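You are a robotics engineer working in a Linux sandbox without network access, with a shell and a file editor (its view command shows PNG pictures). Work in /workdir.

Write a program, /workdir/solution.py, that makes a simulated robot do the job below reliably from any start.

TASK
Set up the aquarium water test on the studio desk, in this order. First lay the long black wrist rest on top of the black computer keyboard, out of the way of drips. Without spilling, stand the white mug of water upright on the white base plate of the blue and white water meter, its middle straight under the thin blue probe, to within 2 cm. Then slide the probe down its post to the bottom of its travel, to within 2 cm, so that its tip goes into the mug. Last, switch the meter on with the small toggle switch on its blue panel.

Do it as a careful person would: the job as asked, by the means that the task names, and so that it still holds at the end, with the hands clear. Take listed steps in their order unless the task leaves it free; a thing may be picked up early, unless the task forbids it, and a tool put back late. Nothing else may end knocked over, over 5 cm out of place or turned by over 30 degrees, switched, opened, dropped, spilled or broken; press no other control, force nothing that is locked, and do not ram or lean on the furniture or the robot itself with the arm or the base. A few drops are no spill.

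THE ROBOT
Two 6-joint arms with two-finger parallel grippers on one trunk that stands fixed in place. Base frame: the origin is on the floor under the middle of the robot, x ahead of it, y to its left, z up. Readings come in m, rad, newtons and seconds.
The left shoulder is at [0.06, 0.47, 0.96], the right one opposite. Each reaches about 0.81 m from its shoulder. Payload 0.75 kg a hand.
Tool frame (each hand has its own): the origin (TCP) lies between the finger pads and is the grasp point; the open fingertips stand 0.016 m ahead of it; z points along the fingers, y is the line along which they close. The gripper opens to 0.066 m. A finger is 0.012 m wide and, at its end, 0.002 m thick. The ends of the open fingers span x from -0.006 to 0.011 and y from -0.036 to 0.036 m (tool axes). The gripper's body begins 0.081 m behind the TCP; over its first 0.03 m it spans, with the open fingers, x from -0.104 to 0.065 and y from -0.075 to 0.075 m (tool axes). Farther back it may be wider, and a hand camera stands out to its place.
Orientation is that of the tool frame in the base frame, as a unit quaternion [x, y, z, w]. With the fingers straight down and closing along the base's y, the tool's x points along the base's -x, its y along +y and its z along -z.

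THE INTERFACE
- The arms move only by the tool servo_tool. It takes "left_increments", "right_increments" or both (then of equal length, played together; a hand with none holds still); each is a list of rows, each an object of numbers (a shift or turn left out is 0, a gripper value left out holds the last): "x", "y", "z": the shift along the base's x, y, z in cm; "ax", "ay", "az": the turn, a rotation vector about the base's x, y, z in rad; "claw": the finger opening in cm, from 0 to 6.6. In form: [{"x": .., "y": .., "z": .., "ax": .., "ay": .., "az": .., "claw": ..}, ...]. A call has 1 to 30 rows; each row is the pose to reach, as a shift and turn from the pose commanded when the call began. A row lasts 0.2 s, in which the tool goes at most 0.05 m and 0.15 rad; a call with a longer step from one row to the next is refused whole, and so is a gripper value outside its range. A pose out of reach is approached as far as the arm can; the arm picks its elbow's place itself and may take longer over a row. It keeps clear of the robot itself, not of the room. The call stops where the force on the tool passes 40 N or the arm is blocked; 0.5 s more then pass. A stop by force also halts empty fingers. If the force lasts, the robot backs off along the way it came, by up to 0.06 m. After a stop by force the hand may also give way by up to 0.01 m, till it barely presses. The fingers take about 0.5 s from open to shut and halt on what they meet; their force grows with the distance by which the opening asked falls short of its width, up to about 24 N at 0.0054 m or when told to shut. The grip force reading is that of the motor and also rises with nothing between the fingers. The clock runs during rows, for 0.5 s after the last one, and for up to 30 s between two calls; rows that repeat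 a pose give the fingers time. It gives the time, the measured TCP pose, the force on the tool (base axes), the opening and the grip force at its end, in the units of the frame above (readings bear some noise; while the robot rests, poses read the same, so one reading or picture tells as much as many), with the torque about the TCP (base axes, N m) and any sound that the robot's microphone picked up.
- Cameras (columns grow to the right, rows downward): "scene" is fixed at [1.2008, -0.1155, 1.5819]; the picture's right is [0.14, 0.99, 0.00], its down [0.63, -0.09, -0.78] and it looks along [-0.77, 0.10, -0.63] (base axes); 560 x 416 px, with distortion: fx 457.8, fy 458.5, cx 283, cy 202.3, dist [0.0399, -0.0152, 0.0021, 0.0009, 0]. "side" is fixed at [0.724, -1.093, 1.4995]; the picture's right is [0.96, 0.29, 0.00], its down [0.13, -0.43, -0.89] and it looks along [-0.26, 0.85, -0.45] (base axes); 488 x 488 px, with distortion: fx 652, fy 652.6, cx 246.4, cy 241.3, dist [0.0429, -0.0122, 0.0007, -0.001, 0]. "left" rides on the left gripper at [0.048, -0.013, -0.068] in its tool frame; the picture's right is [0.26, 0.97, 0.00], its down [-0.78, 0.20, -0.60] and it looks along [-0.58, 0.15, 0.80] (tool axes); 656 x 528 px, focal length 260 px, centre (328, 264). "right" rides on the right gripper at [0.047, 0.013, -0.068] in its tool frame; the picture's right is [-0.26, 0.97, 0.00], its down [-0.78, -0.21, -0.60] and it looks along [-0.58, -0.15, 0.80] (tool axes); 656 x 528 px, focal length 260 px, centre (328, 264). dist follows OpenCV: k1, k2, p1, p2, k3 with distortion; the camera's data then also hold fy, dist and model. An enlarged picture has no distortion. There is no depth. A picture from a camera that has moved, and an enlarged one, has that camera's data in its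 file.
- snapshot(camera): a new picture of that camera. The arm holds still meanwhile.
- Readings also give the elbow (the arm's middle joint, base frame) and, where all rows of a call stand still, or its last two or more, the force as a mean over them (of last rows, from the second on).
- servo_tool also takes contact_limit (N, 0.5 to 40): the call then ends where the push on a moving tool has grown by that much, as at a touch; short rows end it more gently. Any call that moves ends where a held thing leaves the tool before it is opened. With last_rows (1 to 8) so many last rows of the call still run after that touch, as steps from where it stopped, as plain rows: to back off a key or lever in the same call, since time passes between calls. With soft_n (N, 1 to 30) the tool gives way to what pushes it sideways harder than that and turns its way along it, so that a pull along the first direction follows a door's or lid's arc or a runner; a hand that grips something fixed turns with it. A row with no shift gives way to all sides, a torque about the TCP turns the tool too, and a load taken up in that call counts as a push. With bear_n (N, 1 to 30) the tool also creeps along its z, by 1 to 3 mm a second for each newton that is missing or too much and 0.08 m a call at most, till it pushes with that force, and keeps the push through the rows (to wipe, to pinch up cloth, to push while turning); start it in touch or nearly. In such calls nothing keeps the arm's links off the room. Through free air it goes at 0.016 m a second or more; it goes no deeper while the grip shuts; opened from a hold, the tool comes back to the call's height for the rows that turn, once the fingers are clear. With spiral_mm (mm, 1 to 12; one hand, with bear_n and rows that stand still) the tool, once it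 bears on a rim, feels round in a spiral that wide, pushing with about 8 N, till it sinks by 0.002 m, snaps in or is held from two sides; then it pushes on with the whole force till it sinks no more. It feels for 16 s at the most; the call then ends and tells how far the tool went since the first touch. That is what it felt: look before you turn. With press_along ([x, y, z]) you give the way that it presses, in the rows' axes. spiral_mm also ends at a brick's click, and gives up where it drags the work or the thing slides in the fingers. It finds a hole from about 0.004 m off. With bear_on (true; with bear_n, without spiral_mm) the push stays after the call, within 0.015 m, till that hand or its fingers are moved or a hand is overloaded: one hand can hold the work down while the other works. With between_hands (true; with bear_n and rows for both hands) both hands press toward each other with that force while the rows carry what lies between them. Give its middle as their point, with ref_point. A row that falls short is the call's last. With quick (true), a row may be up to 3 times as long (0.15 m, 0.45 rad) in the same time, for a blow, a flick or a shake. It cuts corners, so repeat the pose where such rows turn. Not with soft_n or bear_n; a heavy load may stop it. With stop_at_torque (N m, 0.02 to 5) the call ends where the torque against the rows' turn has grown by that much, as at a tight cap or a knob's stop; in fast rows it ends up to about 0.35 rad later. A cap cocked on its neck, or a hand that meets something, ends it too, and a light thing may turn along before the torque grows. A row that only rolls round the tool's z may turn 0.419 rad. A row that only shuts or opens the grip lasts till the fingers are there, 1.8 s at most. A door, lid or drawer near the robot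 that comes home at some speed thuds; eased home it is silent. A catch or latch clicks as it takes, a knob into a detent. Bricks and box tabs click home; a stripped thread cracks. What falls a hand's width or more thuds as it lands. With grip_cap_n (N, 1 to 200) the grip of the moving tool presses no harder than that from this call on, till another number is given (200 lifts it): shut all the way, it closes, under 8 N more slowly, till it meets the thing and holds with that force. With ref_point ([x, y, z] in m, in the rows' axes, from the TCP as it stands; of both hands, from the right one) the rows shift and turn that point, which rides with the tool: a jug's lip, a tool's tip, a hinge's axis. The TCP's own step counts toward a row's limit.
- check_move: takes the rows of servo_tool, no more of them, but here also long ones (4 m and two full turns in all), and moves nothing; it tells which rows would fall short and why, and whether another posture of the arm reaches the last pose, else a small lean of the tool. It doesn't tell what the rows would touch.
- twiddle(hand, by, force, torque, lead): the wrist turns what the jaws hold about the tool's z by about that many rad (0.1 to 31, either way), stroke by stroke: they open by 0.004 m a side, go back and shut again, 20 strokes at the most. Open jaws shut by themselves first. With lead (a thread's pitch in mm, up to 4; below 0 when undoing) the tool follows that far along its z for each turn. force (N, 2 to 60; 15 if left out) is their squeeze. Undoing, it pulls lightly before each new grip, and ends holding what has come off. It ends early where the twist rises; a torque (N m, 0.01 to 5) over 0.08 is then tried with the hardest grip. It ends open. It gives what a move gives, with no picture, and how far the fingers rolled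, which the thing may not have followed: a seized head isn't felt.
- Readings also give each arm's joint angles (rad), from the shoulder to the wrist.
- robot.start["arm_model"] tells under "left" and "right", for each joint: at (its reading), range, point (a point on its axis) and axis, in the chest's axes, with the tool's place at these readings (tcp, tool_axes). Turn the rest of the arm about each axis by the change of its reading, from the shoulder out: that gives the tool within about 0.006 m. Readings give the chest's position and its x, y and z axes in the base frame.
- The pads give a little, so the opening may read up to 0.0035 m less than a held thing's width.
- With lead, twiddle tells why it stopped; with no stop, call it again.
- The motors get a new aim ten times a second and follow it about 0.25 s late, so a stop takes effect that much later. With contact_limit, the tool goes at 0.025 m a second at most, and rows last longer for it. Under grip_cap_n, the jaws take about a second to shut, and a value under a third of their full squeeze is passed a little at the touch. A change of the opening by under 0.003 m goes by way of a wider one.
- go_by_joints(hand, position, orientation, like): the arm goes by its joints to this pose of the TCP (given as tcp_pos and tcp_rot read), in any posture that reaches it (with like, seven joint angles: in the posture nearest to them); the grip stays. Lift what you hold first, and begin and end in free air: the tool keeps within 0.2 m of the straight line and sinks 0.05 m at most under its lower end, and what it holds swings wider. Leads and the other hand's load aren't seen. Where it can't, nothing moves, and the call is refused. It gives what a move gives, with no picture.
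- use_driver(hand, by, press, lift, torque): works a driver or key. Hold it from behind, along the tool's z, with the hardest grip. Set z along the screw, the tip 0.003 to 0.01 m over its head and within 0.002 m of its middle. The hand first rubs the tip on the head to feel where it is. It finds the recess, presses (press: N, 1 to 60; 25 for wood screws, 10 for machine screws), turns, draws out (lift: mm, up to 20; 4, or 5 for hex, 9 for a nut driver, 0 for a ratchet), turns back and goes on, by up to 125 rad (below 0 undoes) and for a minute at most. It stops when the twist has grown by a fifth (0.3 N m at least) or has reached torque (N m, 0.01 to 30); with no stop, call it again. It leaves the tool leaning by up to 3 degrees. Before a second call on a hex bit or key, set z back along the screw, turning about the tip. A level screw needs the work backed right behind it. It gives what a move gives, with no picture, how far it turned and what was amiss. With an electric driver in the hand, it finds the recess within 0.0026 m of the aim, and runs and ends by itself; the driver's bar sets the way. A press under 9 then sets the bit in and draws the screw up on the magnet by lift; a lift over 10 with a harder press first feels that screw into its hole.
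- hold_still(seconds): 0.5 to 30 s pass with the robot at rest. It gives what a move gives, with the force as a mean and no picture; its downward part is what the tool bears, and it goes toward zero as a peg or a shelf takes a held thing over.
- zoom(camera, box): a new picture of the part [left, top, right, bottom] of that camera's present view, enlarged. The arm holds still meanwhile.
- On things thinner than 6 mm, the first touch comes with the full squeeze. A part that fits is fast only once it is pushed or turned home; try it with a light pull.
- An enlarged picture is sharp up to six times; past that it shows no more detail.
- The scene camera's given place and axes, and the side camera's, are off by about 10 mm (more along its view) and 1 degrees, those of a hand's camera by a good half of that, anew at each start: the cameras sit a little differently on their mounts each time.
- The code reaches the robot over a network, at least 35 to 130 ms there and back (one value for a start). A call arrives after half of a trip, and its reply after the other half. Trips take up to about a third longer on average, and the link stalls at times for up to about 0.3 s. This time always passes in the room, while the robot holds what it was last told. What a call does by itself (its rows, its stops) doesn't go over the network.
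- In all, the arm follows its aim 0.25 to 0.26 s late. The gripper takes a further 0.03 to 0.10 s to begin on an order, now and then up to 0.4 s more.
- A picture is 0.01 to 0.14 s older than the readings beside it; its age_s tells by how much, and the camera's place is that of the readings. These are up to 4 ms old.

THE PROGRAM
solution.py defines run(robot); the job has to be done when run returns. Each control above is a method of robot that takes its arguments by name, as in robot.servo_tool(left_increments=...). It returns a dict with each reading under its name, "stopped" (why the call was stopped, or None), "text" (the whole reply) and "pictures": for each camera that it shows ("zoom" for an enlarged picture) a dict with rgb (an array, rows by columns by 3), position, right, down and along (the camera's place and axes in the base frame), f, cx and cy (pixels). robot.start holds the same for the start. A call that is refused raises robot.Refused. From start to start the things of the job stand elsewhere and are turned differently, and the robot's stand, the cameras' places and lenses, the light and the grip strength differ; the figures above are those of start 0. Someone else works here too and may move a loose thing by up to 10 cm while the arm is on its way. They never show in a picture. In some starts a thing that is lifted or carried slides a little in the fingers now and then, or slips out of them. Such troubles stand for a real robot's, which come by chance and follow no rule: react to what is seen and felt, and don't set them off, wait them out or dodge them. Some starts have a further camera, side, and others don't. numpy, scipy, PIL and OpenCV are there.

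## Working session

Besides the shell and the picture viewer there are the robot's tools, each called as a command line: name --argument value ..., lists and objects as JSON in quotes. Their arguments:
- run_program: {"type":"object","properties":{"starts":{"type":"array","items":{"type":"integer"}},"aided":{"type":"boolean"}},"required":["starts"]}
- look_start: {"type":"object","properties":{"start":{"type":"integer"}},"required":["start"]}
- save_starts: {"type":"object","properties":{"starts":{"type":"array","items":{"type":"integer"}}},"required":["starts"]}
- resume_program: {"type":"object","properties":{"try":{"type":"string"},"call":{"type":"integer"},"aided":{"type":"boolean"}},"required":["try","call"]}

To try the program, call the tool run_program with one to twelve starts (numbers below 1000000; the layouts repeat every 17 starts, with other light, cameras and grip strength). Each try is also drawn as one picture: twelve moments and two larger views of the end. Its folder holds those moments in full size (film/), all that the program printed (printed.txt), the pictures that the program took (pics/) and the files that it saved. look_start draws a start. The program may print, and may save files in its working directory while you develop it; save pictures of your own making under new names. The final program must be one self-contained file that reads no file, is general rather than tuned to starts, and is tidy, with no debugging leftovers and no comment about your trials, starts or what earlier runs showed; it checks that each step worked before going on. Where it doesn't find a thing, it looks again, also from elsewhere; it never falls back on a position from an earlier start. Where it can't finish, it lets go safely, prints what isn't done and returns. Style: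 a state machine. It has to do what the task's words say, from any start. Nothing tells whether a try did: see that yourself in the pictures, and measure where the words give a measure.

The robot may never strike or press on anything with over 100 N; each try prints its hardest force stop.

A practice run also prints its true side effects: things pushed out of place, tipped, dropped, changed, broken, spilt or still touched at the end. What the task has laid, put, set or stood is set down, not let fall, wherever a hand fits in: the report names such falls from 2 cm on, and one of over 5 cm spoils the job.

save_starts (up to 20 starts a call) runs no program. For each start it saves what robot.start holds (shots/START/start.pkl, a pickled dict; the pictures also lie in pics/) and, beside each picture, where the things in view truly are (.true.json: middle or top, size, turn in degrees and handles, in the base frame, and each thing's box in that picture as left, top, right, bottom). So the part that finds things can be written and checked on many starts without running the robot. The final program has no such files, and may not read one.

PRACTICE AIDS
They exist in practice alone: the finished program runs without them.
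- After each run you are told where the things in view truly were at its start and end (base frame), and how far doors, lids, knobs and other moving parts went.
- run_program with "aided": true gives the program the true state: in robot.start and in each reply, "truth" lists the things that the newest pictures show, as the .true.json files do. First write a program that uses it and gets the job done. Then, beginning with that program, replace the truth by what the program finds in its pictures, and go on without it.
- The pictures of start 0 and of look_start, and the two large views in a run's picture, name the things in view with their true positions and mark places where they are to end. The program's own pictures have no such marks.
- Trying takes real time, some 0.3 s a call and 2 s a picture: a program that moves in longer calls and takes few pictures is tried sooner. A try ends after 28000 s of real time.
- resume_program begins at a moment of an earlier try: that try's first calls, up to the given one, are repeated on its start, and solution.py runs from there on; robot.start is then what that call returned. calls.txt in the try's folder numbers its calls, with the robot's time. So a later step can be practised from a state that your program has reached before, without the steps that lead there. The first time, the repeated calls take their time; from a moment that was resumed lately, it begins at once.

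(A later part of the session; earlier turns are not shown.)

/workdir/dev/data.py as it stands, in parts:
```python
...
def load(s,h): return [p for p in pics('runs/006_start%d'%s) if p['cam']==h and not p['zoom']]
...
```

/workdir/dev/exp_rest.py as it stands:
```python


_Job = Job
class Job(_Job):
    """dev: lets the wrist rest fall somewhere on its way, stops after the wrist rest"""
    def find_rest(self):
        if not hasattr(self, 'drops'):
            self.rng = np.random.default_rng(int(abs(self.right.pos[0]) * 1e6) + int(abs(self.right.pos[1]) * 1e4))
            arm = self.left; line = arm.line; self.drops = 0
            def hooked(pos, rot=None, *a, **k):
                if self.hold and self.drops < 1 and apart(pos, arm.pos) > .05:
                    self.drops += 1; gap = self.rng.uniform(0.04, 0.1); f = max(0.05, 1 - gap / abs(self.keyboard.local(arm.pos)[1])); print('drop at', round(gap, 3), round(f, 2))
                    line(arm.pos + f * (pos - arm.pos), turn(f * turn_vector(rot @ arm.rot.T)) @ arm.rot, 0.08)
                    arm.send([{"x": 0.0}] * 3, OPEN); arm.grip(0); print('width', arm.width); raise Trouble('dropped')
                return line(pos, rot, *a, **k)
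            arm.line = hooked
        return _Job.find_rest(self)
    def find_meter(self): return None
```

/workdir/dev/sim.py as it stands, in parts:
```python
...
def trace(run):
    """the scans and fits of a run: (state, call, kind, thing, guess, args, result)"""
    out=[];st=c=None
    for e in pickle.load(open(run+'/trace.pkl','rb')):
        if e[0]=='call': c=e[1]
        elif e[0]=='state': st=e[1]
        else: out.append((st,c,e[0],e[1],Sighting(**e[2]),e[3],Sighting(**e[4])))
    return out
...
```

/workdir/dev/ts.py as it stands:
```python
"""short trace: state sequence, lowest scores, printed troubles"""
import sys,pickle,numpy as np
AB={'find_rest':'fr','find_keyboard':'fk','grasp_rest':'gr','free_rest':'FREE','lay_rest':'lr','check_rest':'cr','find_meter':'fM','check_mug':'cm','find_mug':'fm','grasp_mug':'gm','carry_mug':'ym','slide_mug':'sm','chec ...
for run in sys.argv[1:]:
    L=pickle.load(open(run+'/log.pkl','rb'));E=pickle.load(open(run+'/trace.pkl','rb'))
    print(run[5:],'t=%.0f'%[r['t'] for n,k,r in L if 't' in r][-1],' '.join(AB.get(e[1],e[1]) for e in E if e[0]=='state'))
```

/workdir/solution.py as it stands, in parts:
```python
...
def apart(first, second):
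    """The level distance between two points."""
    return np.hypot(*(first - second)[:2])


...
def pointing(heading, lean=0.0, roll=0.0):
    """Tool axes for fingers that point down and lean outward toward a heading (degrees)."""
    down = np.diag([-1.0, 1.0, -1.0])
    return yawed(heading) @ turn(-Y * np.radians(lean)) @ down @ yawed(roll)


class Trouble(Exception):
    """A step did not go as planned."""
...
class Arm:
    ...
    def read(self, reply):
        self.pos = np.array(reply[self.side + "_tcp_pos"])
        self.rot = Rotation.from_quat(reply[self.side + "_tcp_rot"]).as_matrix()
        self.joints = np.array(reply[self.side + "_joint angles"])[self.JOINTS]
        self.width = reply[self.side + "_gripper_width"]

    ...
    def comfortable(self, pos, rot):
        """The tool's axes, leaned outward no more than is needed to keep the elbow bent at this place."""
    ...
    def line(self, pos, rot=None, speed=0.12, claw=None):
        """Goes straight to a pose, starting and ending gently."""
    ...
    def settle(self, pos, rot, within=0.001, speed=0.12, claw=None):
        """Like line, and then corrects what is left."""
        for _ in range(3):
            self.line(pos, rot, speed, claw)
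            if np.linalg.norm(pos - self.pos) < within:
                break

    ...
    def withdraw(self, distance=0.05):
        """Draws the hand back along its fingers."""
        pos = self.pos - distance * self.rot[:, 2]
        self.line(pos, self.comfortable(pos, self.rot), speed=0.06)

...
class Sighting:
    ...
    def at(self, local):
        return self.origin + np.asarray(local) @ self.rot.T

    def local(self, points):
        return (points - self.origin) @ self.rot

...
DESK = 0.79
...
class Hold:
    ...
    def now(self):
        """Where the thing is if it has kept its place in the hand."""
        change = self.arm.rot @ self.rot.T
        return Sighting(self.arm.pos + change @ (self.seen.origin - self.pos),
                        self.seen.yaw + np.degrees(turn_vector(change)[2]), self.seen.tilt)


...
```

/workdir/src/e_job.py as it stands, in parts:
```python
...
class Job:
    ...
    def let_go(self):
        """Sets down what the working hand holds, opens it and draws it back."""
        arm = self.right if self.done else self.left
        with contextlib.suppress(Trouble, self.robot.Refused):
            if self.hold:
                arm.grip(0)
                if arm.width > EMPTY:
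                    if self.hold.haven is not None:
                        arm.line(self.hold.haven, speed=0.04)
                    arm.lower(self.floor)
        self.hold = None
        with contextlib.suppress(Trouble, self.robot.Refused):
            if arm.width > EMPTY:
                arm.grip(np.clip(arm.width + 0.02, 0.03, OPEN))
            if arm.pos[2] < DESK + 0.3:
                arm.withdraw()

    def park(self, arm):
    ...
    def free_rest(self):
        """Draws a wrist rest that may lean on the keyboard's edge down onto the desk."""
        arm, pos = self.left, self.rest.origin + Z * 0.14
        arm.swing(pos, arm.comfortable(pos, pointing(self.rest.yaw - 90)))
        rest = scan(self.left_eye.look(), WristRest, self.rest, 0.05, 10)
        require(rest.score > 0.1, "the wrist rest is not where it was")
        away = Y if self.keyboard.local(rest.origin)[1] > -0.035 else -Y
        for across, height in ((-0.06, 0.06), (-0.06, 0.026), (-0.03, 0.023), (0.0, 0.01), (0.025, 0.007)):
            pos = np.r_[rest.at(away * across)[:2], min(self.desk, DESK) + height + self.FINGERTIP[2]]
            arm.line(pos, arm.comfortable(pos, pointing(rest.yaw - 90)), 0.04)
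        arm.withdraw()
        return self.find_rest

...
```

```bash
cd /workdir; python dev/ts.py runs/019_*; cat dev/tr.py; python - <<'E'
import pickle,numpy as np
np.set_printoptions(precision=3,suppress=True,linewidth=200)
L=pickle.load(open('runs/019_start112/log.pkl','rb'));E=pickle.load(open('runs/019_start112/trace.pkl','rb'))
for e in E:
    if e[0]=='state': print('==',e[1])
    elif e[0]=='call':
        n,k,r=L[e[1]]
        if 20<=e[1]<=45:
            t={x['name']:x for x in r.get('truth',[])}
            w=t.get('wrist rest'); kb=t.get('computer keyboard')
            print(e[1],n,np.array(r.get('left_tcp_pos',[])), w and (w['middle'],w.get('turn'),w['size']), kb and kb['middle'])
    else: print('   ',e[0],e[1],e[4]['origin'],round(e[4]['yaw'],1),round(float(e[4]['score']),2))
E
```

```text
019_start112 t=110 fr fk gr lr REC fr FREE fr fk gr lr cr fM
019_start113 t=107 fr fk gr lr REC fr FREE fr fk gr lr cr fM
019_start114 t=108 fr fk gr lr REC fr FREE fr fk gr lr cr fM
019_start117 t=103 fr fk gr lr REC fr FREE fr fk gr lr cr fM
019_start119 t=149 fr fk gr lr REC fr fk gr lr REC fr FREE fr fk gr lr cr fM
"""prints the trace of a run: states, scans and fits, with errors against the truth if aided"""
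import sys,pickle,numpy as np
NAMES={'WristRest':'wrist rest','Keyboard':'computer keyboard','Mug':'mug','Meter':'water meter sample stand'}
def origin(thing,t):
    if thing=='Meter': return np.array(t['top'])
    c=np.array(t['centre'])
    if thing=='Mug': y=np.radians(t['yaw']);return c-[.019*np.cos(y),.019*np.sin(y),.0475]
    return c-[0,0,.008 if thing=='WristRest' else .011]
for run in sys.argv[1:]:
    L=pickle.load(open(run+'/log.pkl','rb'));T={t['name']:t for t in L[0][2].get('truth',[])};o='';print('==',run,'t=',[r['t'] for n,k,r in L if 't' in r][-1])
    for e in pickle.load(open(run+'/trace.pkl','rb')):
        if e[0]=='call':
            c=e[1]
            for t in L[c][2].get('truth',[]): T[t['name']]=t
            if L[c][0]=='snapshot': o+=' #%d'%c
        elif e[0]=='state': o+='\n'+e[1]+':'
        else:
            r=e[4];o+=' %s%s %.2f'%(e[0][0],e[1][:2],r['score'])
            if e[0]=='fit': o+='/%d'%r['count']
            if NAMES[e[1]] in T and (e[0]=='fit' or e[1]=='Keyboard'): o+='(%d,%d,%d)'%tuple(np.round(1e3*(r['origin']-origin(e[1],T[NAMES[e[1]]]))))
    print(o[1:])
== find_rest
    scan WristRest [0.428 0.434 0.79 ] 86.0 0.41
== find_keyboard
    scan WristRest [0.428 0.434 0.79 ] 88.0 0.38
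    scan Keyboard [0.56  0.344 0.79 ] 88.0 0.29
    scan WristRest [0.431 0.428 0.79 ] 86.0 0.34
    scan Keyboard [0.569 0.335 0.79 ] 90.0 0.24
== grasp_rest
    scan WristRest [0.428 0.415 0.79 ] 86.0 0.22
    fit WristRest [0.431 0.396 0.792] 86.1 0.99
    fit WristRest [0.434 0.397 0.79 ] 86.0 0.88
    fit WristRest [0.434 0.403 0.788] 85.9 0.94
    scan Keyboard [0.572 0.329 0.79 ] 88.0 0.24
    scan Keyboard [0.573 0.328 0.79 ] 88.1 0.24
    fit WristRest [0.434 0.404 0.788] 85.9 0.96Traceback (most recent call last):
  File "<stdin>", line 11, in <module>
KeyError: 'middle'
```

```bash
cd /workdir; python - <<'E'
import pickle,numpy as np
np.set_printoptions(precision=3,suppress=True,linewidth=200)
for run in ('019_start112','019_start113','019_start119'):
  print('#########',run)
  L=pickle.load(open('runs/%s/log.pkl'%run,'rb'));E=pickle.load(open('runs/%s/trace.pkl'%run,'rb'))
  on=False
  for e in E:
    if e[0]=='state':
        on=e[1]=='free_rest'
    elif not on: continue
    elif e[0]=='call':
        n,k,r=L[e[1]]
        t={x['name']:x for x in r.get('truth',[])}
        w=t.get('wrist rest'); kb=t.get('computer keyboard')
        print(e[1],n,np.array(r.get('left_tcp_pos',[])),r.get('left_contact_force'), w and (w['centre'],w.get('yaw'),w['size']), kb and kb['centre'])
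    else: print('   ',e[0],e[1],e[4]['origin'],round(e[4]['yaw'],1),round(float(e[4]['score']),2))
E
grep -l "out of turn" -r runs/*/*.txt | head; ls runs/019_start112 runs/019_start112/pics
```

```text
######### 019_start112
30 servo_tool [0.493 0.382 0.929] [20.0, -4.4, 1.3] ([0.508, 0.356, 0.814], 90.0, [0.42, 0.06, 0.016]) [0.575, 0.322, 0.801]
31 snapshot [] None ([0.508, 0.356, 0.814], 90.0, [0.42, 0.06, 0.016]) [0.575, 0.322, 0.801]
    scan WristRest [0.509 0.396 0.79 ] 86.0 0.28
32 servo_tool [0.567 0.393 0.864] [-22.3, 2.2, -1.5] ([0.508, 0.356, 0.814], 90.0, [0.42, 0.06, 0.016]) [0.575, 0.322, 0.801]
33 servo_tool [0.567 0.39  0.833] [4.7, 0.0, 6.5] ([0.508, 0.356, 0.814], 90.0, [0.42, 0.06, 0.016]) [0.575, 0.322, 0.801]
34 servo_tool [0.539 0.393 0.827] [22.2, -3.1, -4.5] ([0.495, 0.356, 0.811], 91.0, [0.42, 0.06, 0.016]) [0.575, 0.322, 0.801]
35 servo_tool [0.512 0.397 0.823] [20.2, -2.7, -2.3] ([0.472, 0.356, 0.805], 92.0, [0.42, 0.06, 0.016]) [0.575, 0.322, 0.801]
36 servo_tool [0.486 0.397 0.817] [13.5, -1.5, -2.1] ([0.447, 0.356, 0.798], 92.0, [0.42, 0.06, 0.016]) [0.573, 0.322, 0.801]
37 servo_tool [0.481 0.397 0.859] [-1.4, 0.6, -9.8] ([0.441, 0.356, 0.798], 93.0, [0.42, 0.06, 0.016]) [0.573, 0.322, 0.801]
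######### 019_start113
27 servo_tool [0.477 0.331 0.931] [19.4, -6.0, 1.1] ([0.496, 0.33, 0.811], -89.0, [0.42, 0.06, 0.016]) [0.575, 0.322, 0.801]
28 snapshot [] None ([0.496, 0.33, 0.811], -89.0, [0.42, 0.06, 0.016]) [0.575, 0.322, 0.801]
    scan WristRest [0.491 0.333 0.79 ] 92.0 0.24
29 servo_tool [0.548 0.337 0.863] [-20.4, 4.9, 0.0] ([0.496, 0.33, 0.811], -89.0, [0.42, 0.06, 0.016]) [0.575, 0.322, 0.801]
30 servo_tool [0.551 0.336 0.834] [3.0, -0.6, 4.9] ([0.496, 0.33, 0.811], -89.0, [0.42, 0.06, 0.016]) [0.575, 0.322, 0.801]
31 servo_tool [0.521 0.334 0.83 ] [20.6, -5.9, -3.8] ([0.483, 0.33, 0.807], -89.0, [0.42, 0.06, 0.016]) [0.575, 0.322, 0.801]
32 servo_tool [0.493 0.333 0.823] [19.0, -5.8, -2.8] ([0.465, 0.329, 0.798], -89.0, [0.42, 0.06, 0.016]) [0.575, 0.322, 0.801]
33 servo_tool [0.472 0.332 0.823] [19.8, -3.2, 3.2] ([0.462, 0.329, 0.798], -88.0, [0.42, 0.06, 0.016]) [0.575, 0.322, 0.801]
34 servo_tool [0.462 0.333 0.861] [-1.8, 0.5, -9.0] ([0.462, 0.329, 0.798], -88.0, [0.42, 0.06, 0.016]) [0.575, 0.322, 0.801]
######### 019_start119
55 servo_tool [0.526 0.339 0.914] [2.2, -1.1, 5.1] ([0.538, 0.311, 0.809], -88.0, [0.42, 0.06, 0.016]) [0.625, 0.272, 0.801]
56 snapshot [] None ([0.538, 0.311, 0.809], -88.0, [0.42, 0.06, 0.016]) [0.625, 0.272, 0.801]
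    scan WristRest [0.54  0.328 0.79 ] 96.0 0.2
57 servo_tool [0.597 0.334 0.863] [-24.7, 5.5, -0.7] ([0.538, 0.311, 0.809], -88.0, [0.42, 0.06, 0.016]) [0.625, 0.272, 0.801]
58 servo_tool [0.598 0.335 0.832] [-7.6, 1.5, 4.5] ([0.538, 0.311, 0.809], -88.0, [0.42, 0.06, 0.016]) [0.625, 0.272, 0.801]
59 servo_tool [0.572 0.331 0.827] [25.1, -5.9, -4.7] ([0.531, 0.31, 0.807], -89.0, [0.42, 0.06, 0.016]) [0.625, 0.272, 0.801]
60 servo_tool [0.539 0.329 0.82 ] [20.2, -4.9, -5.0] ([0.501, 0.308, 0.798], -88.0, [0.42, 0.06, 0.016]) [0.625, 0.272, 0.801]
61 servo_tool [0.519 0.327 0.818] [19.5, -5.1, -3.1] ([0.481, 0.307, 0.798], -88.0, [0.42, 0.06, 0.016]) [0.625, 0.272, 0.801]
62 servo_tool [0.516 0.325 0.863] [0.9, -0.4, -8.7] ([0.477, 0.306, 0.798], -88.0, [0.42, 0.06, 0.016]) [0.625, 0.272, 0.801]
runs/019_start112:
calls.txt
film
film.png
log.pkl
pics
printed.txt
solution.py
trace.pkl

runs/019_start112/pics:
000_left.json
000_left.png
000_right.json
000_right.png
000_scene.json
000_scene.png
000_side.json
000_side.png
002_left.json
002_left.png
005_left.json
005_left.png
008_left.json
008_left.png
011_left.json
011_left.png
015_left.json
015_left.png
019_left.json
019_left.png
023_left.json
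023_left.png
037_left.json
037_left.png
039_left.json
039_left.png
051_left.json
051_left.png
054_left.json
054_left.png
057_left.json
057_left.png
060_left.json
060_left.png
064_left.json
064_left.png
068_left.json
068_left.png
072_left.json
072_left.png
083_left.json
083_left.png
```

```bash
cd /workdir; python - <<'E'
p='src/e_job.py'; s=open(p).read()
a=s.index("        away = Y if self.keyboard"); b=s.index("        arm.withdraw()\n        return self.find_rest")
s=s[:a]+'''        aside = self.keyboard.local(rest.origin)[1]
        away = 1 if aside > -0.035 else -1
        for across, height in ((-0.06, 0.06), (-0.06, 0.026), (0.09 - away * aside, 0.023)):
            pos = np.r_[rest.at(Y * away * across)[:2], min(self.desk, DESK) + height + self.FINGERTIP[2]]
            arm.line(pos, arm.comfortable(pos, pointing(rest.yaw - 90)), 0.04)
'''+s[b:]
open(p,'w').write(s)
E
cat src/*.py dev/exp_rest.py dev/rec.py > solution.py; python -c "import solution"
cat > dev/fr.py <<'E'
import sys,pickle,numpy as np
np.set_printoptions(precision=3,suppress=True,linewidth=200)
for run in sys.argv[1:]:
  print('#########',run)
  L=pickle.load(open('%s/log.pkl'%run,'rb'));E=pickle.load(open('%s/trace.pkl'%run,'rb'))
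  on=False;seen=False
  for e in E:
    if e[0]=='state':
        seen=seen or e[1]=='free_rest'
        on=seen and e[1] in('free_rest','grasp_rest')
        if on: print(e[1])
    elif not on: continue
    elif e[0]=='call':
        n,k,r=L[e[1]]
        if n=='snapshot': continue
        t={x['name']:x for x in r.get('truth',[])}
        w=t.get('wrist rest'); kb=t.get('computer keyboard')
        if r['left_tcp_pos'][2]<0.85: print(e[1],np.array(r.get('left_tcp_pos',[])),r['left_gripper_width'], w and (w['centre'],w.get('yaw')), kb and kb['centre'])
E
```

```text
(no output)
```

run_program --starts '[112,113,114,119]' --aided true

```text
start 112: the program ran to its end; ended at 100 s after 59 calls; force stops 0; side effects: none; picture: runs/020_start112/film.png
truly, at the start (base frame, m): wrist rest middle [0.435, 0.402, 0.798], turned 89.0 degrees; computer keyboard middle [0.575, 0.322, 0.801], turned -89.0 degrees; mug middle [0.389, -0.065, 0.837], turned -90.0 degrees; water meter sample stand top [0.52, -0.246, 0.802], turned -90.0 degrees; water meter probe middle [0.548, -0.246, 1.03], slid to 0.0011 (shut 0.0, open 0.103); water meter power switch middle [0.499, -0.336, 0.854], turned to -0.0 degrees (shut 0.0, open 50.0); water meter read button middle [0.505, -0.383, 0.845], slid to -0.0 (shut 0.0, open 0.002); computer keyboard space bar key middle [0.519, 0.396, 0.806], slid to -0.0 (shut 0.0, open 0.002); stage piano a sharp one key middle [0.327, 0.462, 0.736], turned to -0.0 degrees (shut 0.0, open 3.0); stage piano g sharp one key middle [0.327, 0.488, 0.736], turned to -0.0 degrees (shut 0.0, open 3.0); stage piano f sharp one key middle [0.327, 0.515, 0.736], turned to -0.0 degrees (shut 0.0, open 3.0); computer keyboard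 z key middle [0.539, 0.504, 0.806], slid to -0.0 (shut 0.0, open 0.002); stage piano c sharp two key middle [0.327, 0.42, 0.736], turned to -0.0 degrees (shut 0.0, open 3.0); stage piano c sharp six key middle [0.327, -0.241, 0.736], turned to -0.0 degrees (shut 0.0, open 3.0); stage piano a sharp five key middle [0.327, -0.199, 0.736], turned to -0.0 degrees (shut 0.0, open 3.0); stage piano a one key middle [0.29, 0.476, 0.728], turned to -0.0 degrees (shut 0.0, open 3.0)
truly, at the end (base frame, m): wrist rest middle [0.583, 0.323, 0.815], turned 91.0 degrees; computer keyboard middle [0.575, 0.322, 0.801], turned -89.0 degrees; mug middle [0.389, -0.065, 0.837], turned -90.0 degrees; water meter sample stand top [0.52, -0.246, 0.802], turned -90.0 degrees; water meter probe middle [0.548, -0.246, 1.03], slid to 0.0011 (shut 0.0, open 0.103); water meter power switch middle [0.499, -0.336, 0.854], turned to -0.0 degrees (shut 0.0, open 50.0); computer keyboard space bar key middle [0.519, 0.396, 0.806], slid to -0.0 (shut 0.0, open 0.002); computer keyboard z key middle [0.539, 0.504, 0.806], slid to -0.0 (shut 0.0, open 0.002); stage piano a sharp one key middle [0.327, 0.462, 0.736], turned to -0.0 degrees (shut 0.0, open 3.0); stage piano g sharp one key middle [0.327, 0.488, 0.736], turned to -0.0 degrees (shut 0.0, open 3.0); computer keyboard s key middle [0.561, 0.487, 0.806], slid to -0.0 (shut 0.0, open 0.002); stage piano f sharp one key middle [0.327, 0.515, 0.736], turned to -0.0 degrees (shut 0.0, open 3.0); stage piano c sharp two key middle [0.327, 0.42, 0.736], turned to -0.0 degrees (shut 0.0, open 3.0); stage piano d sharp two key middle [0.327, 0.392, 0.736], turned to -0.0 degrees (shut 0.0, open 3.0); stage piano d sharp one key middle [0.327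, 0.557, 0.736], turned to -0.0 degrees (shut 0.0, open 3.0); stage piano a one key middle [0.29, 0.476, 0.728], turned to -0.0 degrees (shut 0.0, open 3.0)
truly, parts that move: water meter probe slides from 0 (shut) to 103 (open) mm: 1.1 at the start, 1.1 to 1.1 on the way, 1.1 at the end; water meter power switch turns from 0 (shut) to 50 (open) degrees: -0 at the start, -0 to -0 on the way, -0 at the end; water meter read button slides from 0 (shut) to 2 (open) mm: -0 at the start, -0 to -0 on the way, -0 at the end; computer keyboard space bar key slides from 0 (shut) to 2 (open) mm: -0 at the start, -0 to 2 on the way, -0 at the end; stage piano a sharp one key turns from 0 (shut) to 3 (open) degrees: -0 at the start, -0 to -0 on the way, -0 at the end; stage piano g sharp one key turns from 0 (shut) to 3 (open) degrees: -0 at the start, -0 to -0 on the way, -0 at the end; stage piano f sharp one key turns from 0 (shut) to 3 (open) degrees: -0 at the start, -0 to -0 on the way, -0 at the end; computer keyboard z key slides from 0 (shut) to 2 (open) mm: -0 at the start, -0 to -0 on the way, -0 at the end
drop at 0.062 0.57
   [21] None heard: click, click, click
width 0.0001
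lay_rest: dropped

start 113: the program ran to its end; ended at 103 s after 60 calls; force stops 0; side effects: none; picture: runs/020_start113/film.png
truly, at the start (base frame, m): wrist rest middle [0.465, 0.33, 0.798], turned -89.0 degrees; computer keyboard middle [0.575, 0.322, 0.801], turned -89.0 degrees; mug middle [0.381, -0.164, 0.837], turned -90.0 degrees; water meter sample stand top [0.52, -0.246, 0.802], turned -90.0 degrees; water meter probe middle [0.548, -0.246, 1.03], slid to 0.0011 (shut 0.0, open 0.103); water meter power switch middle [0.5, -0.336, 0.854], turned to -0.0 degrees (shut 0.0, open 50.0); water meter read button middle [0.505, -0.383, 0.845], slid to -0.0 (shut 0.0, open 0.002); computer keyboard space bar key middle [0.519, 0.396, 0.806], slid to -0.0 (shut 0.0, open 0.002); stage piano a sharp one key middle [0.327, 0.462, 0.736], turned to -0.0 degrees (shut 0.0, open 3.0); stage piano g sharp one key middle [0.327, 0.488, 0.736], turned to -0.0 degrees (shut 0.0, open 3.0); computer keyboard z key middle [0.539, 0.504, 0.806], slid to -0.0 (shut 0.0, open 0.002); stage piano f sharp one key middle [0.327, 0.515, 0.736], turned to -0.0 degrees (shut 0.0, open 3.0); stage piano c sharp two key middle [0.327, 0.42, 0.736], turned to -0.0 degrees (shut 0.0, open 3.0); stage piano a sharp five key middle [0.327, -0.199, 0.736], turned to -0.0 degrees (shut 0.0, open 3.0); stage piano c sharp six key middle [0.327, -0.241, 0.736], turned to -0.0 degrees (shut 0.0, open 3.0); stage piano a one key middle [0.289, 0.476, 0.728], turned to -0.0 degrees (shut 0.0, open 3.0)
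truly, at the end (base frame, m): wrist rest middle [0.574, 0.323, 0.815], turned -89.0 degrees; computer keyboard middle [0.575, 0.322, 0.801], turned -89.0 degrees; mug middle [0.381, -0.164, 0.837], turned -90.0 degrees; water meter sample stand top [0.52, -0.246, 0.802], turned -90.0 degrees; water meter probe middle [0.548, -0.246, 1.03], slid to 0.0011 (shut 0.0, open 0.103); water meter power switch middle [0.5, -0.336, 0.854], turned to -0.0 degrees (shut 0.0, open 50.0); computer keyboard space bar key middle [0.519, 0.396, 0.806], slid to -0.0 (shut 0.0, open 0.002); computer keyboard z key middle [0.539, 0.504, 0.806], slid to -0.0 (shut 0.0, open 0.002); stage piano a sharp one key middle [0.327, 0.462, 0.736], turned to -0.0 degrees (shut 0.0, open 3.0); stage piano g sharp one key middle [0.327, 0.488, 0.736], turned to -0.0 degrees (shut 0.0, open 3.0); computer keyboard s key middle [0.561, 0.488, 0.806], slid to -0.0 (shut 0.0, open 0.002); stage piano f sharp one key middle [0.327, 0.515, 0.736], turned to -0.0 degrees (shut 0.0, open 3.0); stage piano c sharp two key middle [0.327, 0.42, 0.736], turned to -0.0 degrees (shut 0.0, open 3.0); stage piano d sharp two key middle [0.327, 0.392, 0.736], turned to -0.0 degrees (shut 0.0, open 3.0); stage piano d sharp one key middle [0.327, 0.557, 0.736], turned to -0.0 degrees (shut 0.0, open 3.0); stage piano a one key middle [0.289, 0.476, 0.728], turned to -0.0 degrees (shut 0.0, open 3.0)
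truly, parts that move: water meter probe slides from 0 (shut) to 103 (open) mm: 1.1 at the start, 1.1 to 1.1 on the way, 1.1 at the end; water meter power switch turns from 0 (shut) to 50 (open) degrees: -0 at the start, -0 to -0 on the way, -0 at the end; water meter read button slides from 0 (shut) to 2 (open) mm: -0 at the start, -0 to -0 on the way, -0 at the end; computer keyboard space bar key slides from 0 (shut) to 2 (open) mm: -0 at the start, -0 to -0 on the way, -0 at the end; stage piano a sharp one key turns from 0 (shut) to 3 (open) degrees: -0 at the start, -0 to -0 on the way, -0 at the end; stage piano g sharp one key turns from 0 (shut) to 3 (open) degrees: -0 at the start, -0 to -0 on the way, -0 at the end; computer keyboard z key slides from 0 (shut) to 2 (open) mm: -0 at the start, -0 to -0 on the way, -0 at the end; stage piano f sharp one key turns from 0 (shut) to 3 (open) degrees: -0 at the start, -0 to -0 on the way, -0 at the end
drop at 0.073 0.39
   [21] None heard: click
width 0.0
lay_rest: dropped
   [56] None heard: click

start 114: the program ran to its end; ended at 99 s after 61 calls; force stops 0; side effects: none; picture: runs/020_start114/film.png
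truly, at the start (base frame, m): wrist rest middle [0.454, 0.387, 0.798], turned -81.0 degrees; computer keyboard middle [0.625, 0.322, 0.801], turned -89.0 degrees; mug middle [0.447, -0.243, 0.837], turned -90.0 degrees; water meter sample stand top [0.57, -0.246, 0.802], turned -90.0 degrees; water meter probe middle [0.598, -0.246, 1.03], slid to 0.0011 (shut 0.0, open 0.103); water meter power switch middle [0.55, -0.336, 0.854], turned to -0.0 degrees (shut 0.0, open 50.0); stage piano a sharp one key middle [0.377, 0.462, 0.736], turned to -0.0 degrees (shut 0.0, open 3.0); stage piano g sharp one key middle [0.377, 0.488, 0.736], turned to -0.0 degrees (shut 0.0, open 3.0); stage piano a one key middle [0.339, 0.476, 0.728], turned to -0.0 degrees (shut 0.0, open 3.0); stage piano f sharp one key middle [0.377, 0.515, 0.736], turned to -0.0 degrees (shut 0.0, open 3.0); stage piano b one key middle [0.34, 0.451, 0.728], turned to -0.0 degrees (shut 0.0, open 3.0); stage piano c sharp two key middle [0.377, 0.42, 0.736], turned to -0.0 degrees (shut 0.0, open 3.0); stage piano g one key middle [0.339, 0.501, 0.728], turned to -0.0 degrees (shut 0.0, open 3.0); stage piano c two key middle [0.341, 0.432, 0.728], turned to -0.0 degrees (shut 0.0, open 3.0); stage piano g sharp five key middle [0.377, -0.172, 0.736], turned to -0.0 degrees (shut 0.0, open 3.0); stage piano a sharp five key middle [0.377, -0.199, 0.736], turned to -0.0 degrees (shut 0.0, open 3.0)
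truly, at the end (base frame, m): wrist rest middle [0.628, 0.322, 0.815], turned -88.0 degrees; computer keyboard middle [0.626, 0.322, 0.801], turned -89.0 degrees; mug middle [0.447, -0.243, 0.837], turned -90.0 degrees; water meter sample stand top [0.57, -0.246, 0.802], turned -90.0 degrees; water meter probe middle [0.598, -0.246, 1.03], slid to 0.0011 (shut 0.0, open 0.103); water meter power switch middle [0.55, -0.336, 0.854], turned to -0.0 degrees (shut 0.0, open 50.0); stage piano a sharp one key middle [0.377, 0.462, 0.736], turned to -0.0 degrees (shut 0.0, open 3.0); stage piano g sharp one key middle [0.377, 0.488, 0.736], turned to -0.0 degrees (shut 0.0, open 3.0); stage piano f sharp one key middle [0.377, 0.515, 0.736], turned to -0.0 degrees (shut 0.0, open 3.0); stage piano c sharp two key middle [0.377, 0.42, 0.736], turned to -0.0 degrees (shut 0.0, open 3.0); stage piano a one key middle [0.339, 0.476, 0.728], turned to -0.0 degrees (shut 0.0, open 3.0); stage piano b one key middle [0.34, 0.451, 0.728], turned to -0.0 degrees (shut 0.0, open 3.0); stage piano g one key middle [0.339, 0.501, 0.728], turned to -0.0 degrees (shut 0.0, open 3.0); stage piano c two key middle [0.341, 0.432, 0.728], turned to -0.0 degrees (shut 0.0, open 3.0); stage piano d sharp two key middle [0.377, 0.392, 0.736], turned to -0.0 degrees (shut 0.0, open 3.0); stage piano f one key middle [0.34, 0.526, 0.728], turned to -0.0 degrees (shut 0.0, open 3.0)
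truly, parts that move: water meter probe slides from 0 (shut) to 103 (open) mm: 1.1 at the start, 1.1 to 1.1 on the way, 1.1 at the end; water meter power switch turns from 0 (shut) to 50 (open) degrees: -0 at the start, -0 to -0 on the way, -0 at the end; stage piano a sharp one key turns from 0 (shut) to 3 (open) degrees: -0 at the start, -0 to -0 on the way, -0 at the end; stage piano g sharp one key turns from 0 (shut) to 3 (open) degrees: -0 at the start, -0 to -0 on the way, -0 at the end; stage piano a one key turns from 0 (shut) to 3 (open) degrees: -0 at the start, -0 to -0 on the way, -0 at the end; stage piano f sharp one key turns from 0 (shut) to 3 (open) degrees: -0 at the start, -0 to -0 on the way, -0 at the end; stage piano b one key turns from 0 (shut) to 3 (open) degrees: -0 at the start, -0 to -0 on the way, -0 at the end; stage piano c sharp two key turns from 0 (shut) to 3 (open) degrees: -0 at the start, -0 to -0 on the way, -0 at the end
drop at 0.091 0.49
   [23] None heard: click, click
width 0.0
lay_rest: dropped

start 119: the program ran to its end; ended at 104 s after 61 calls; force stops 0; side effects: none; picture: runs/020_start119/film.png
truly, at the start (base frame, m): wrist rest middle [0.469, 0.352, 0.798], turned -93.0 degrees; computer keyboard middle [0.625, 0.272, 0.801], turned -89.0 degrees; mug middle [0.469, -0.145, 0.837], turned -90.0 degrees; water meter sample stand top [0.57, -0.296, 0.802], turned -90.0 degrees; water meter probe middle [0.598, -0.296, 1.03], slid to 0.0011 (shut 0.0, open 0.103); water meter power switch middle [0.549, -0.386, 0.854], turned to -0.0 degrees (shut 0.0, open 50.0); stage piano f sharp one key middle [0.377, 0.465, 0.736], turned to -0.0 degrees (shut 0.0, open 3.0); stage piano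 g sharp one key middle [0.377, 0.438, 0.736], turned to -0.0 degrees (shut 0.0, open 3.0); stage piano d sharp one key middle [0.377, 0.507, 0.736], turned to -0.0 degrees (shut 0.0, open 3.0); stage piano f one key middle [0.34, 0.476, 0.728], turned to -0.0 degrees (shut 0.0, open 3.0); stage piano g one key middle [0.34, 0.451, 0.728], turned to -0.0 degrees (shut 0.0, open 3.0); stage piano e one key middle [0.341, 0.495, 0.728], turned to -0.0 degrees (shut 0.0, open 3.0); stage piano a sharp one key middle [0.377, 0.412, 0.736], turned to -0.0 degrees (shut 0.0, open 3.0); stage piano a one key middle [0.34, 0.426, 0.728], turned to -0.0 degrees (shut 0.0, open 3.0); stage piano f sharp five key middle [0.377, -0.196, 0.736], turned to -0.0 degrees (shut 0.0, open 3.0); stage piano g sharp five key middle [0.377, -0.223, 0.736], turned to -0.0 degrees (shut 0.0, open 3.0)
truly, at the end (base frame, m): wrist rest middle [0.625, 0.278, 0.815], turned -89.0 degrees; computer keyboard middle [0.625, 0.272, 0.801], turned -89.0 degrees; mug middle [0.469, -0.145, 0.837], turned -90.0 degrees; water meter sample stand top [0.57, -0.296, 0.802], turned -90.0 degrees; water meter probe middle [0.598, -0.296, 1.03], slid to 0.0011 (shut 0.0, open 0.103); water meter power switch middle [0.549, -0.386, 0.854], turned to -0.0 degrees (shut 0.0, open 50.0); stage piano f sharp one key middle [0.377, 0.465, 0.736], turned to -0.0 degrees (shut 0.0, open 3.0); stage piano g sharp one key middle [0.377, 0.438, 0.736], turned to -0.0 degrees (shut 0.0, open 3.0); stage piano d sharp one key middle [0.377, 0.507, 0.736], turned to -0.0 degrees (shut 0.0, open 3.0); stage piano a sharp one key middle [0.377, 0.412, 0.736], turned to -0.0 degrees (shut 0.0, open 3.0); stage piano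 c sharp one key middle [0.377, 0.535, 0.736], turned to -0.0 degrees (shut 0.0, open 3.0); stage piano f one key middle [0.34, 0.476, 0.728], turned to -0.0 degrees (shut 0.0, open 3.0); stage piano g one key middle [0.34, 0.451, 0.728], turned to -0.0 degrees (shut 0.0, open 3.0); stage piano e one key middle [0.341, 0.495, 0.728], turned to -0.0 degrees (shut 0.0, open 3.0); stage piano a one key middle [0.34, 0.426, 0.728], turned to -0.0 degrees (shut 0.0, open 3.0); stage piano d one key middle [0.342, 0.521, 0.728], turned to -0.0 degrees (shut 0.0, open 3.0)
truly, parts that move: water meter probe slides from 0 (shut) to 103 (open) mm: 1.1 at the start, 1.1 to 1.1 on the way, 1.1 at the end; water meter power switch turns from 0 (shut) to 50 (open) degrees: -0 at the start, -0 to -0 on the way, -0 at the end; stage piano f sharp one key turns from 0 (shut) to 3 (open) degrees: -0 at the start, -0 to -0 on the way, -0 at the end; stage piano g sharp one key turns from 0 (shut) to 3 (open) degrees: -0 at the start, -0 to -0 on the way, -0 at the end; stage piano d sharp one key turns from 0 (shut) to 3 (open) degrees: -0 at the start, -0 to -0 on the way, -0 at the end; stage piano f one key turns from 0 (shut) to 3 (open) degrees: -0 at the start, -0 to -0 on the way, -0 at the end; stage piano g one key turns from 0 (shut) to 3 (open) degrees: -0 at the start, -0 to -0 on the way, -0 at the end; stage piano e one key turns from 0 (shut) to 3 (open) degrees: -0 at the start, -0 to -0 on the way, -0 at the end
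drop at 0.069 0.53
   [22] None heard: click
width 0.0003
lay_rest: dropped
```

```bash
cd /workdir; python dev/ts.py runs/020_*; python dev/fr.py runs/020_*
```

```text
020_start112 t=100 fr fk gr lr REC fr FREE fr fk gr lr cr fM
020_start113 t=103 fr fk gr lr REC fr FREE fr fk gr lr cr fM
020_start114 t=100 fr fk gr lr REC fr FREE fr fk gr lr cr fM
020_start119 t=104 fr fk gr lr REC fr FREE fr fk gr lr cr fM
######### runs/020_start112
free_rest
31 [0.568 0.398 0.832] 0.0659 ([0.507, 0.358, 0.814], 91.0) [0.575, 0.322, 0.801]
32 [0.486 0.398 0.831] 0.0659 ([0.459, 0.355, 0.798], 94.0) [0.575, 0.322, 0.801]
grasp_rest
46 [0.458 0.352 0.835] 0.0659 ([0.459, 0.355, 0.798], 94.0) [0.575, 0.322, 0.801]
48 [0.459 0.355 0.819] 0.0659 ([0.459, 0.355, 0.798], 94.0) [0.575, 0.322, 0.801]
49 [0.453 0.356 0.81 ] 0.0659 ([0.457, 0.355, 0.798], 94.0) [0.575, 0.322, 0.801]
51 [0.453 0.355 0.81 ] 0.0594 ([0.453, 0.354, 0.798], 94.0) [0.575, 0.322, 0.801]
######### runs/020_start113
free_rest
31 [0.551 0.335 0.834] 0.0663 ([0.498, 0.328, 0.812], -89.0) [0.575, 0.322, 0.801]
32 [0.486 0.333 0.832] 0.0663 ([0.452, 0.328, 0.798], -89.0) [0.575, 0.322, 0.801]
grasp_rest
46 [0.452 0.331 0.835] 0.0663 ([0.452, 0.328, 0.798], -89.0) [0.575, 0.322, 0.801]
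47 [0.452 0.33  0.833] 0.0663 ([0.452, 0.328, 0.798], -89.0) [0.575, 0.322, 0.801]
49 [0.451 0.332 0.819] 0.0663 ([0.452, 0.328, 0.798], -89.0) [0.575, 0.322, 0.801]
50 [0.446 0.331 0.811] 0.0663 ([0.449, 0.328, 0.798], -89.0) [0.575, 0.322, 0.801]
52 [0.446 0.331 0.811] 0.0592 ([0.446, 0.328, 0.798], -89.0) [0.575, 0.322, 0.801]
######### runs/020_start114
free_rest
33 [0.594 0.35  0.832] 0.0662 ([0.532, 0.349, 0.808], -86.0) [0.625, 0.322, 0.801]
34 [0.537 0.349 0.829] 0.0662 ([0.506, 0.349, 0.798], -92.0) [0.626, 0.322, 0.801]
grasp_rest
48 [0.506 0.348 0.834] 0.0662 ([0.506, 0.349, 0.798], -92.0) [0.626, 0.322, 0.801]
50 [0.504 0.352 0.817] 0.0662 ([0.506, 0.349, 0.798], -92.0) [0.626, 0.322, 0.801]
51 [0.501 0.352 0.81 ] 0.0662 ([0.504, 0.349, 0.798], -92.0) [0.626, 0.322, 0.801]
53 [0.5   0.352 0.809] 0.0593 ([0.501, 0.349, 0.798], -92.0) [0.626, 0.322, 0.801]
######### runs/020_start119
free_rest
32 [0.597 0.338 0.833] 0.0662 ([0.54, 0.318, 0.809], -90.0) [0.625, 0.272, 0.801]
33 [0.527 0.336 0.829] 0.0662 ([0.514, 0.318, 0.798], -88.0) [0.625, 0.272, 0.801]
grasp_rest
47 [0.512 0.319 0.835] 0.0662 ([0.514, 0.318, 0.798], -88.0) [0.625, 0.272, 0.801]
48 [0.515 0.319 0.834] 0.0662 ([0.514, 0.318, 0.798], -88.0) [0.625, 0.272, 0.801]
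50 [0.512 0.321 0.819] 0.0662 ([0.514, 0.318, 0.798], -88.0) [0.625, 0.272, 0.801]
51 [0.508 0.321 0.81 ] 0.0662 ([0.511, 0.318, 0.798], -88.0) [0.625, 0.272, 0.801]
53 [0.507 0.32  0.81 ] 0.0596 ([0.508, 0.317, 0.798], -88.0) [0.625, 0.272, 0.801]
```

```bash
cd /workdir; cat > dev/exp_haven.py <<'E'


_Job = Job
class Job(_Job):
    """dev: skips the wrist rest, raises trouble with the mug still held over the plate's edge, stops after the mug"""
    def find_rest(self):
        self.done = 1; self.rng = np.random.default_rng(int(abs(self.right.pos[0]) * 1e6) + int(abs(self.right.pos[1]) * 1e4))
        arm = self.right; settle = arm.settle; self.drops = 0
        def hooked(pos, rot, *a, **k):
            if self.hold and self.drops < 1 and apart(self.hold.now().origin, self.meter.at(self.STAGE)) < .015 and apart(pos, arm.pos) > .05:
                self.drops += 1; f = self.rng.uniform(0.3, 0.8); print('trouble at', round(f, 2))
                arm.line(arm.pos + f * (pos - arm.pos), rot, 0.06); self.mug = self.hold.now()
                raise Trouble('injected')
            return settle(pos, rot, *a, **k)
        arm.settle = hooked
        return self.find_meter
    def check_probe(self): return None
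E
cat src/*.py dev/exp_haven.py dev/rec.py > solution.py; python -c "import solution"
```

```text
(no output)
```

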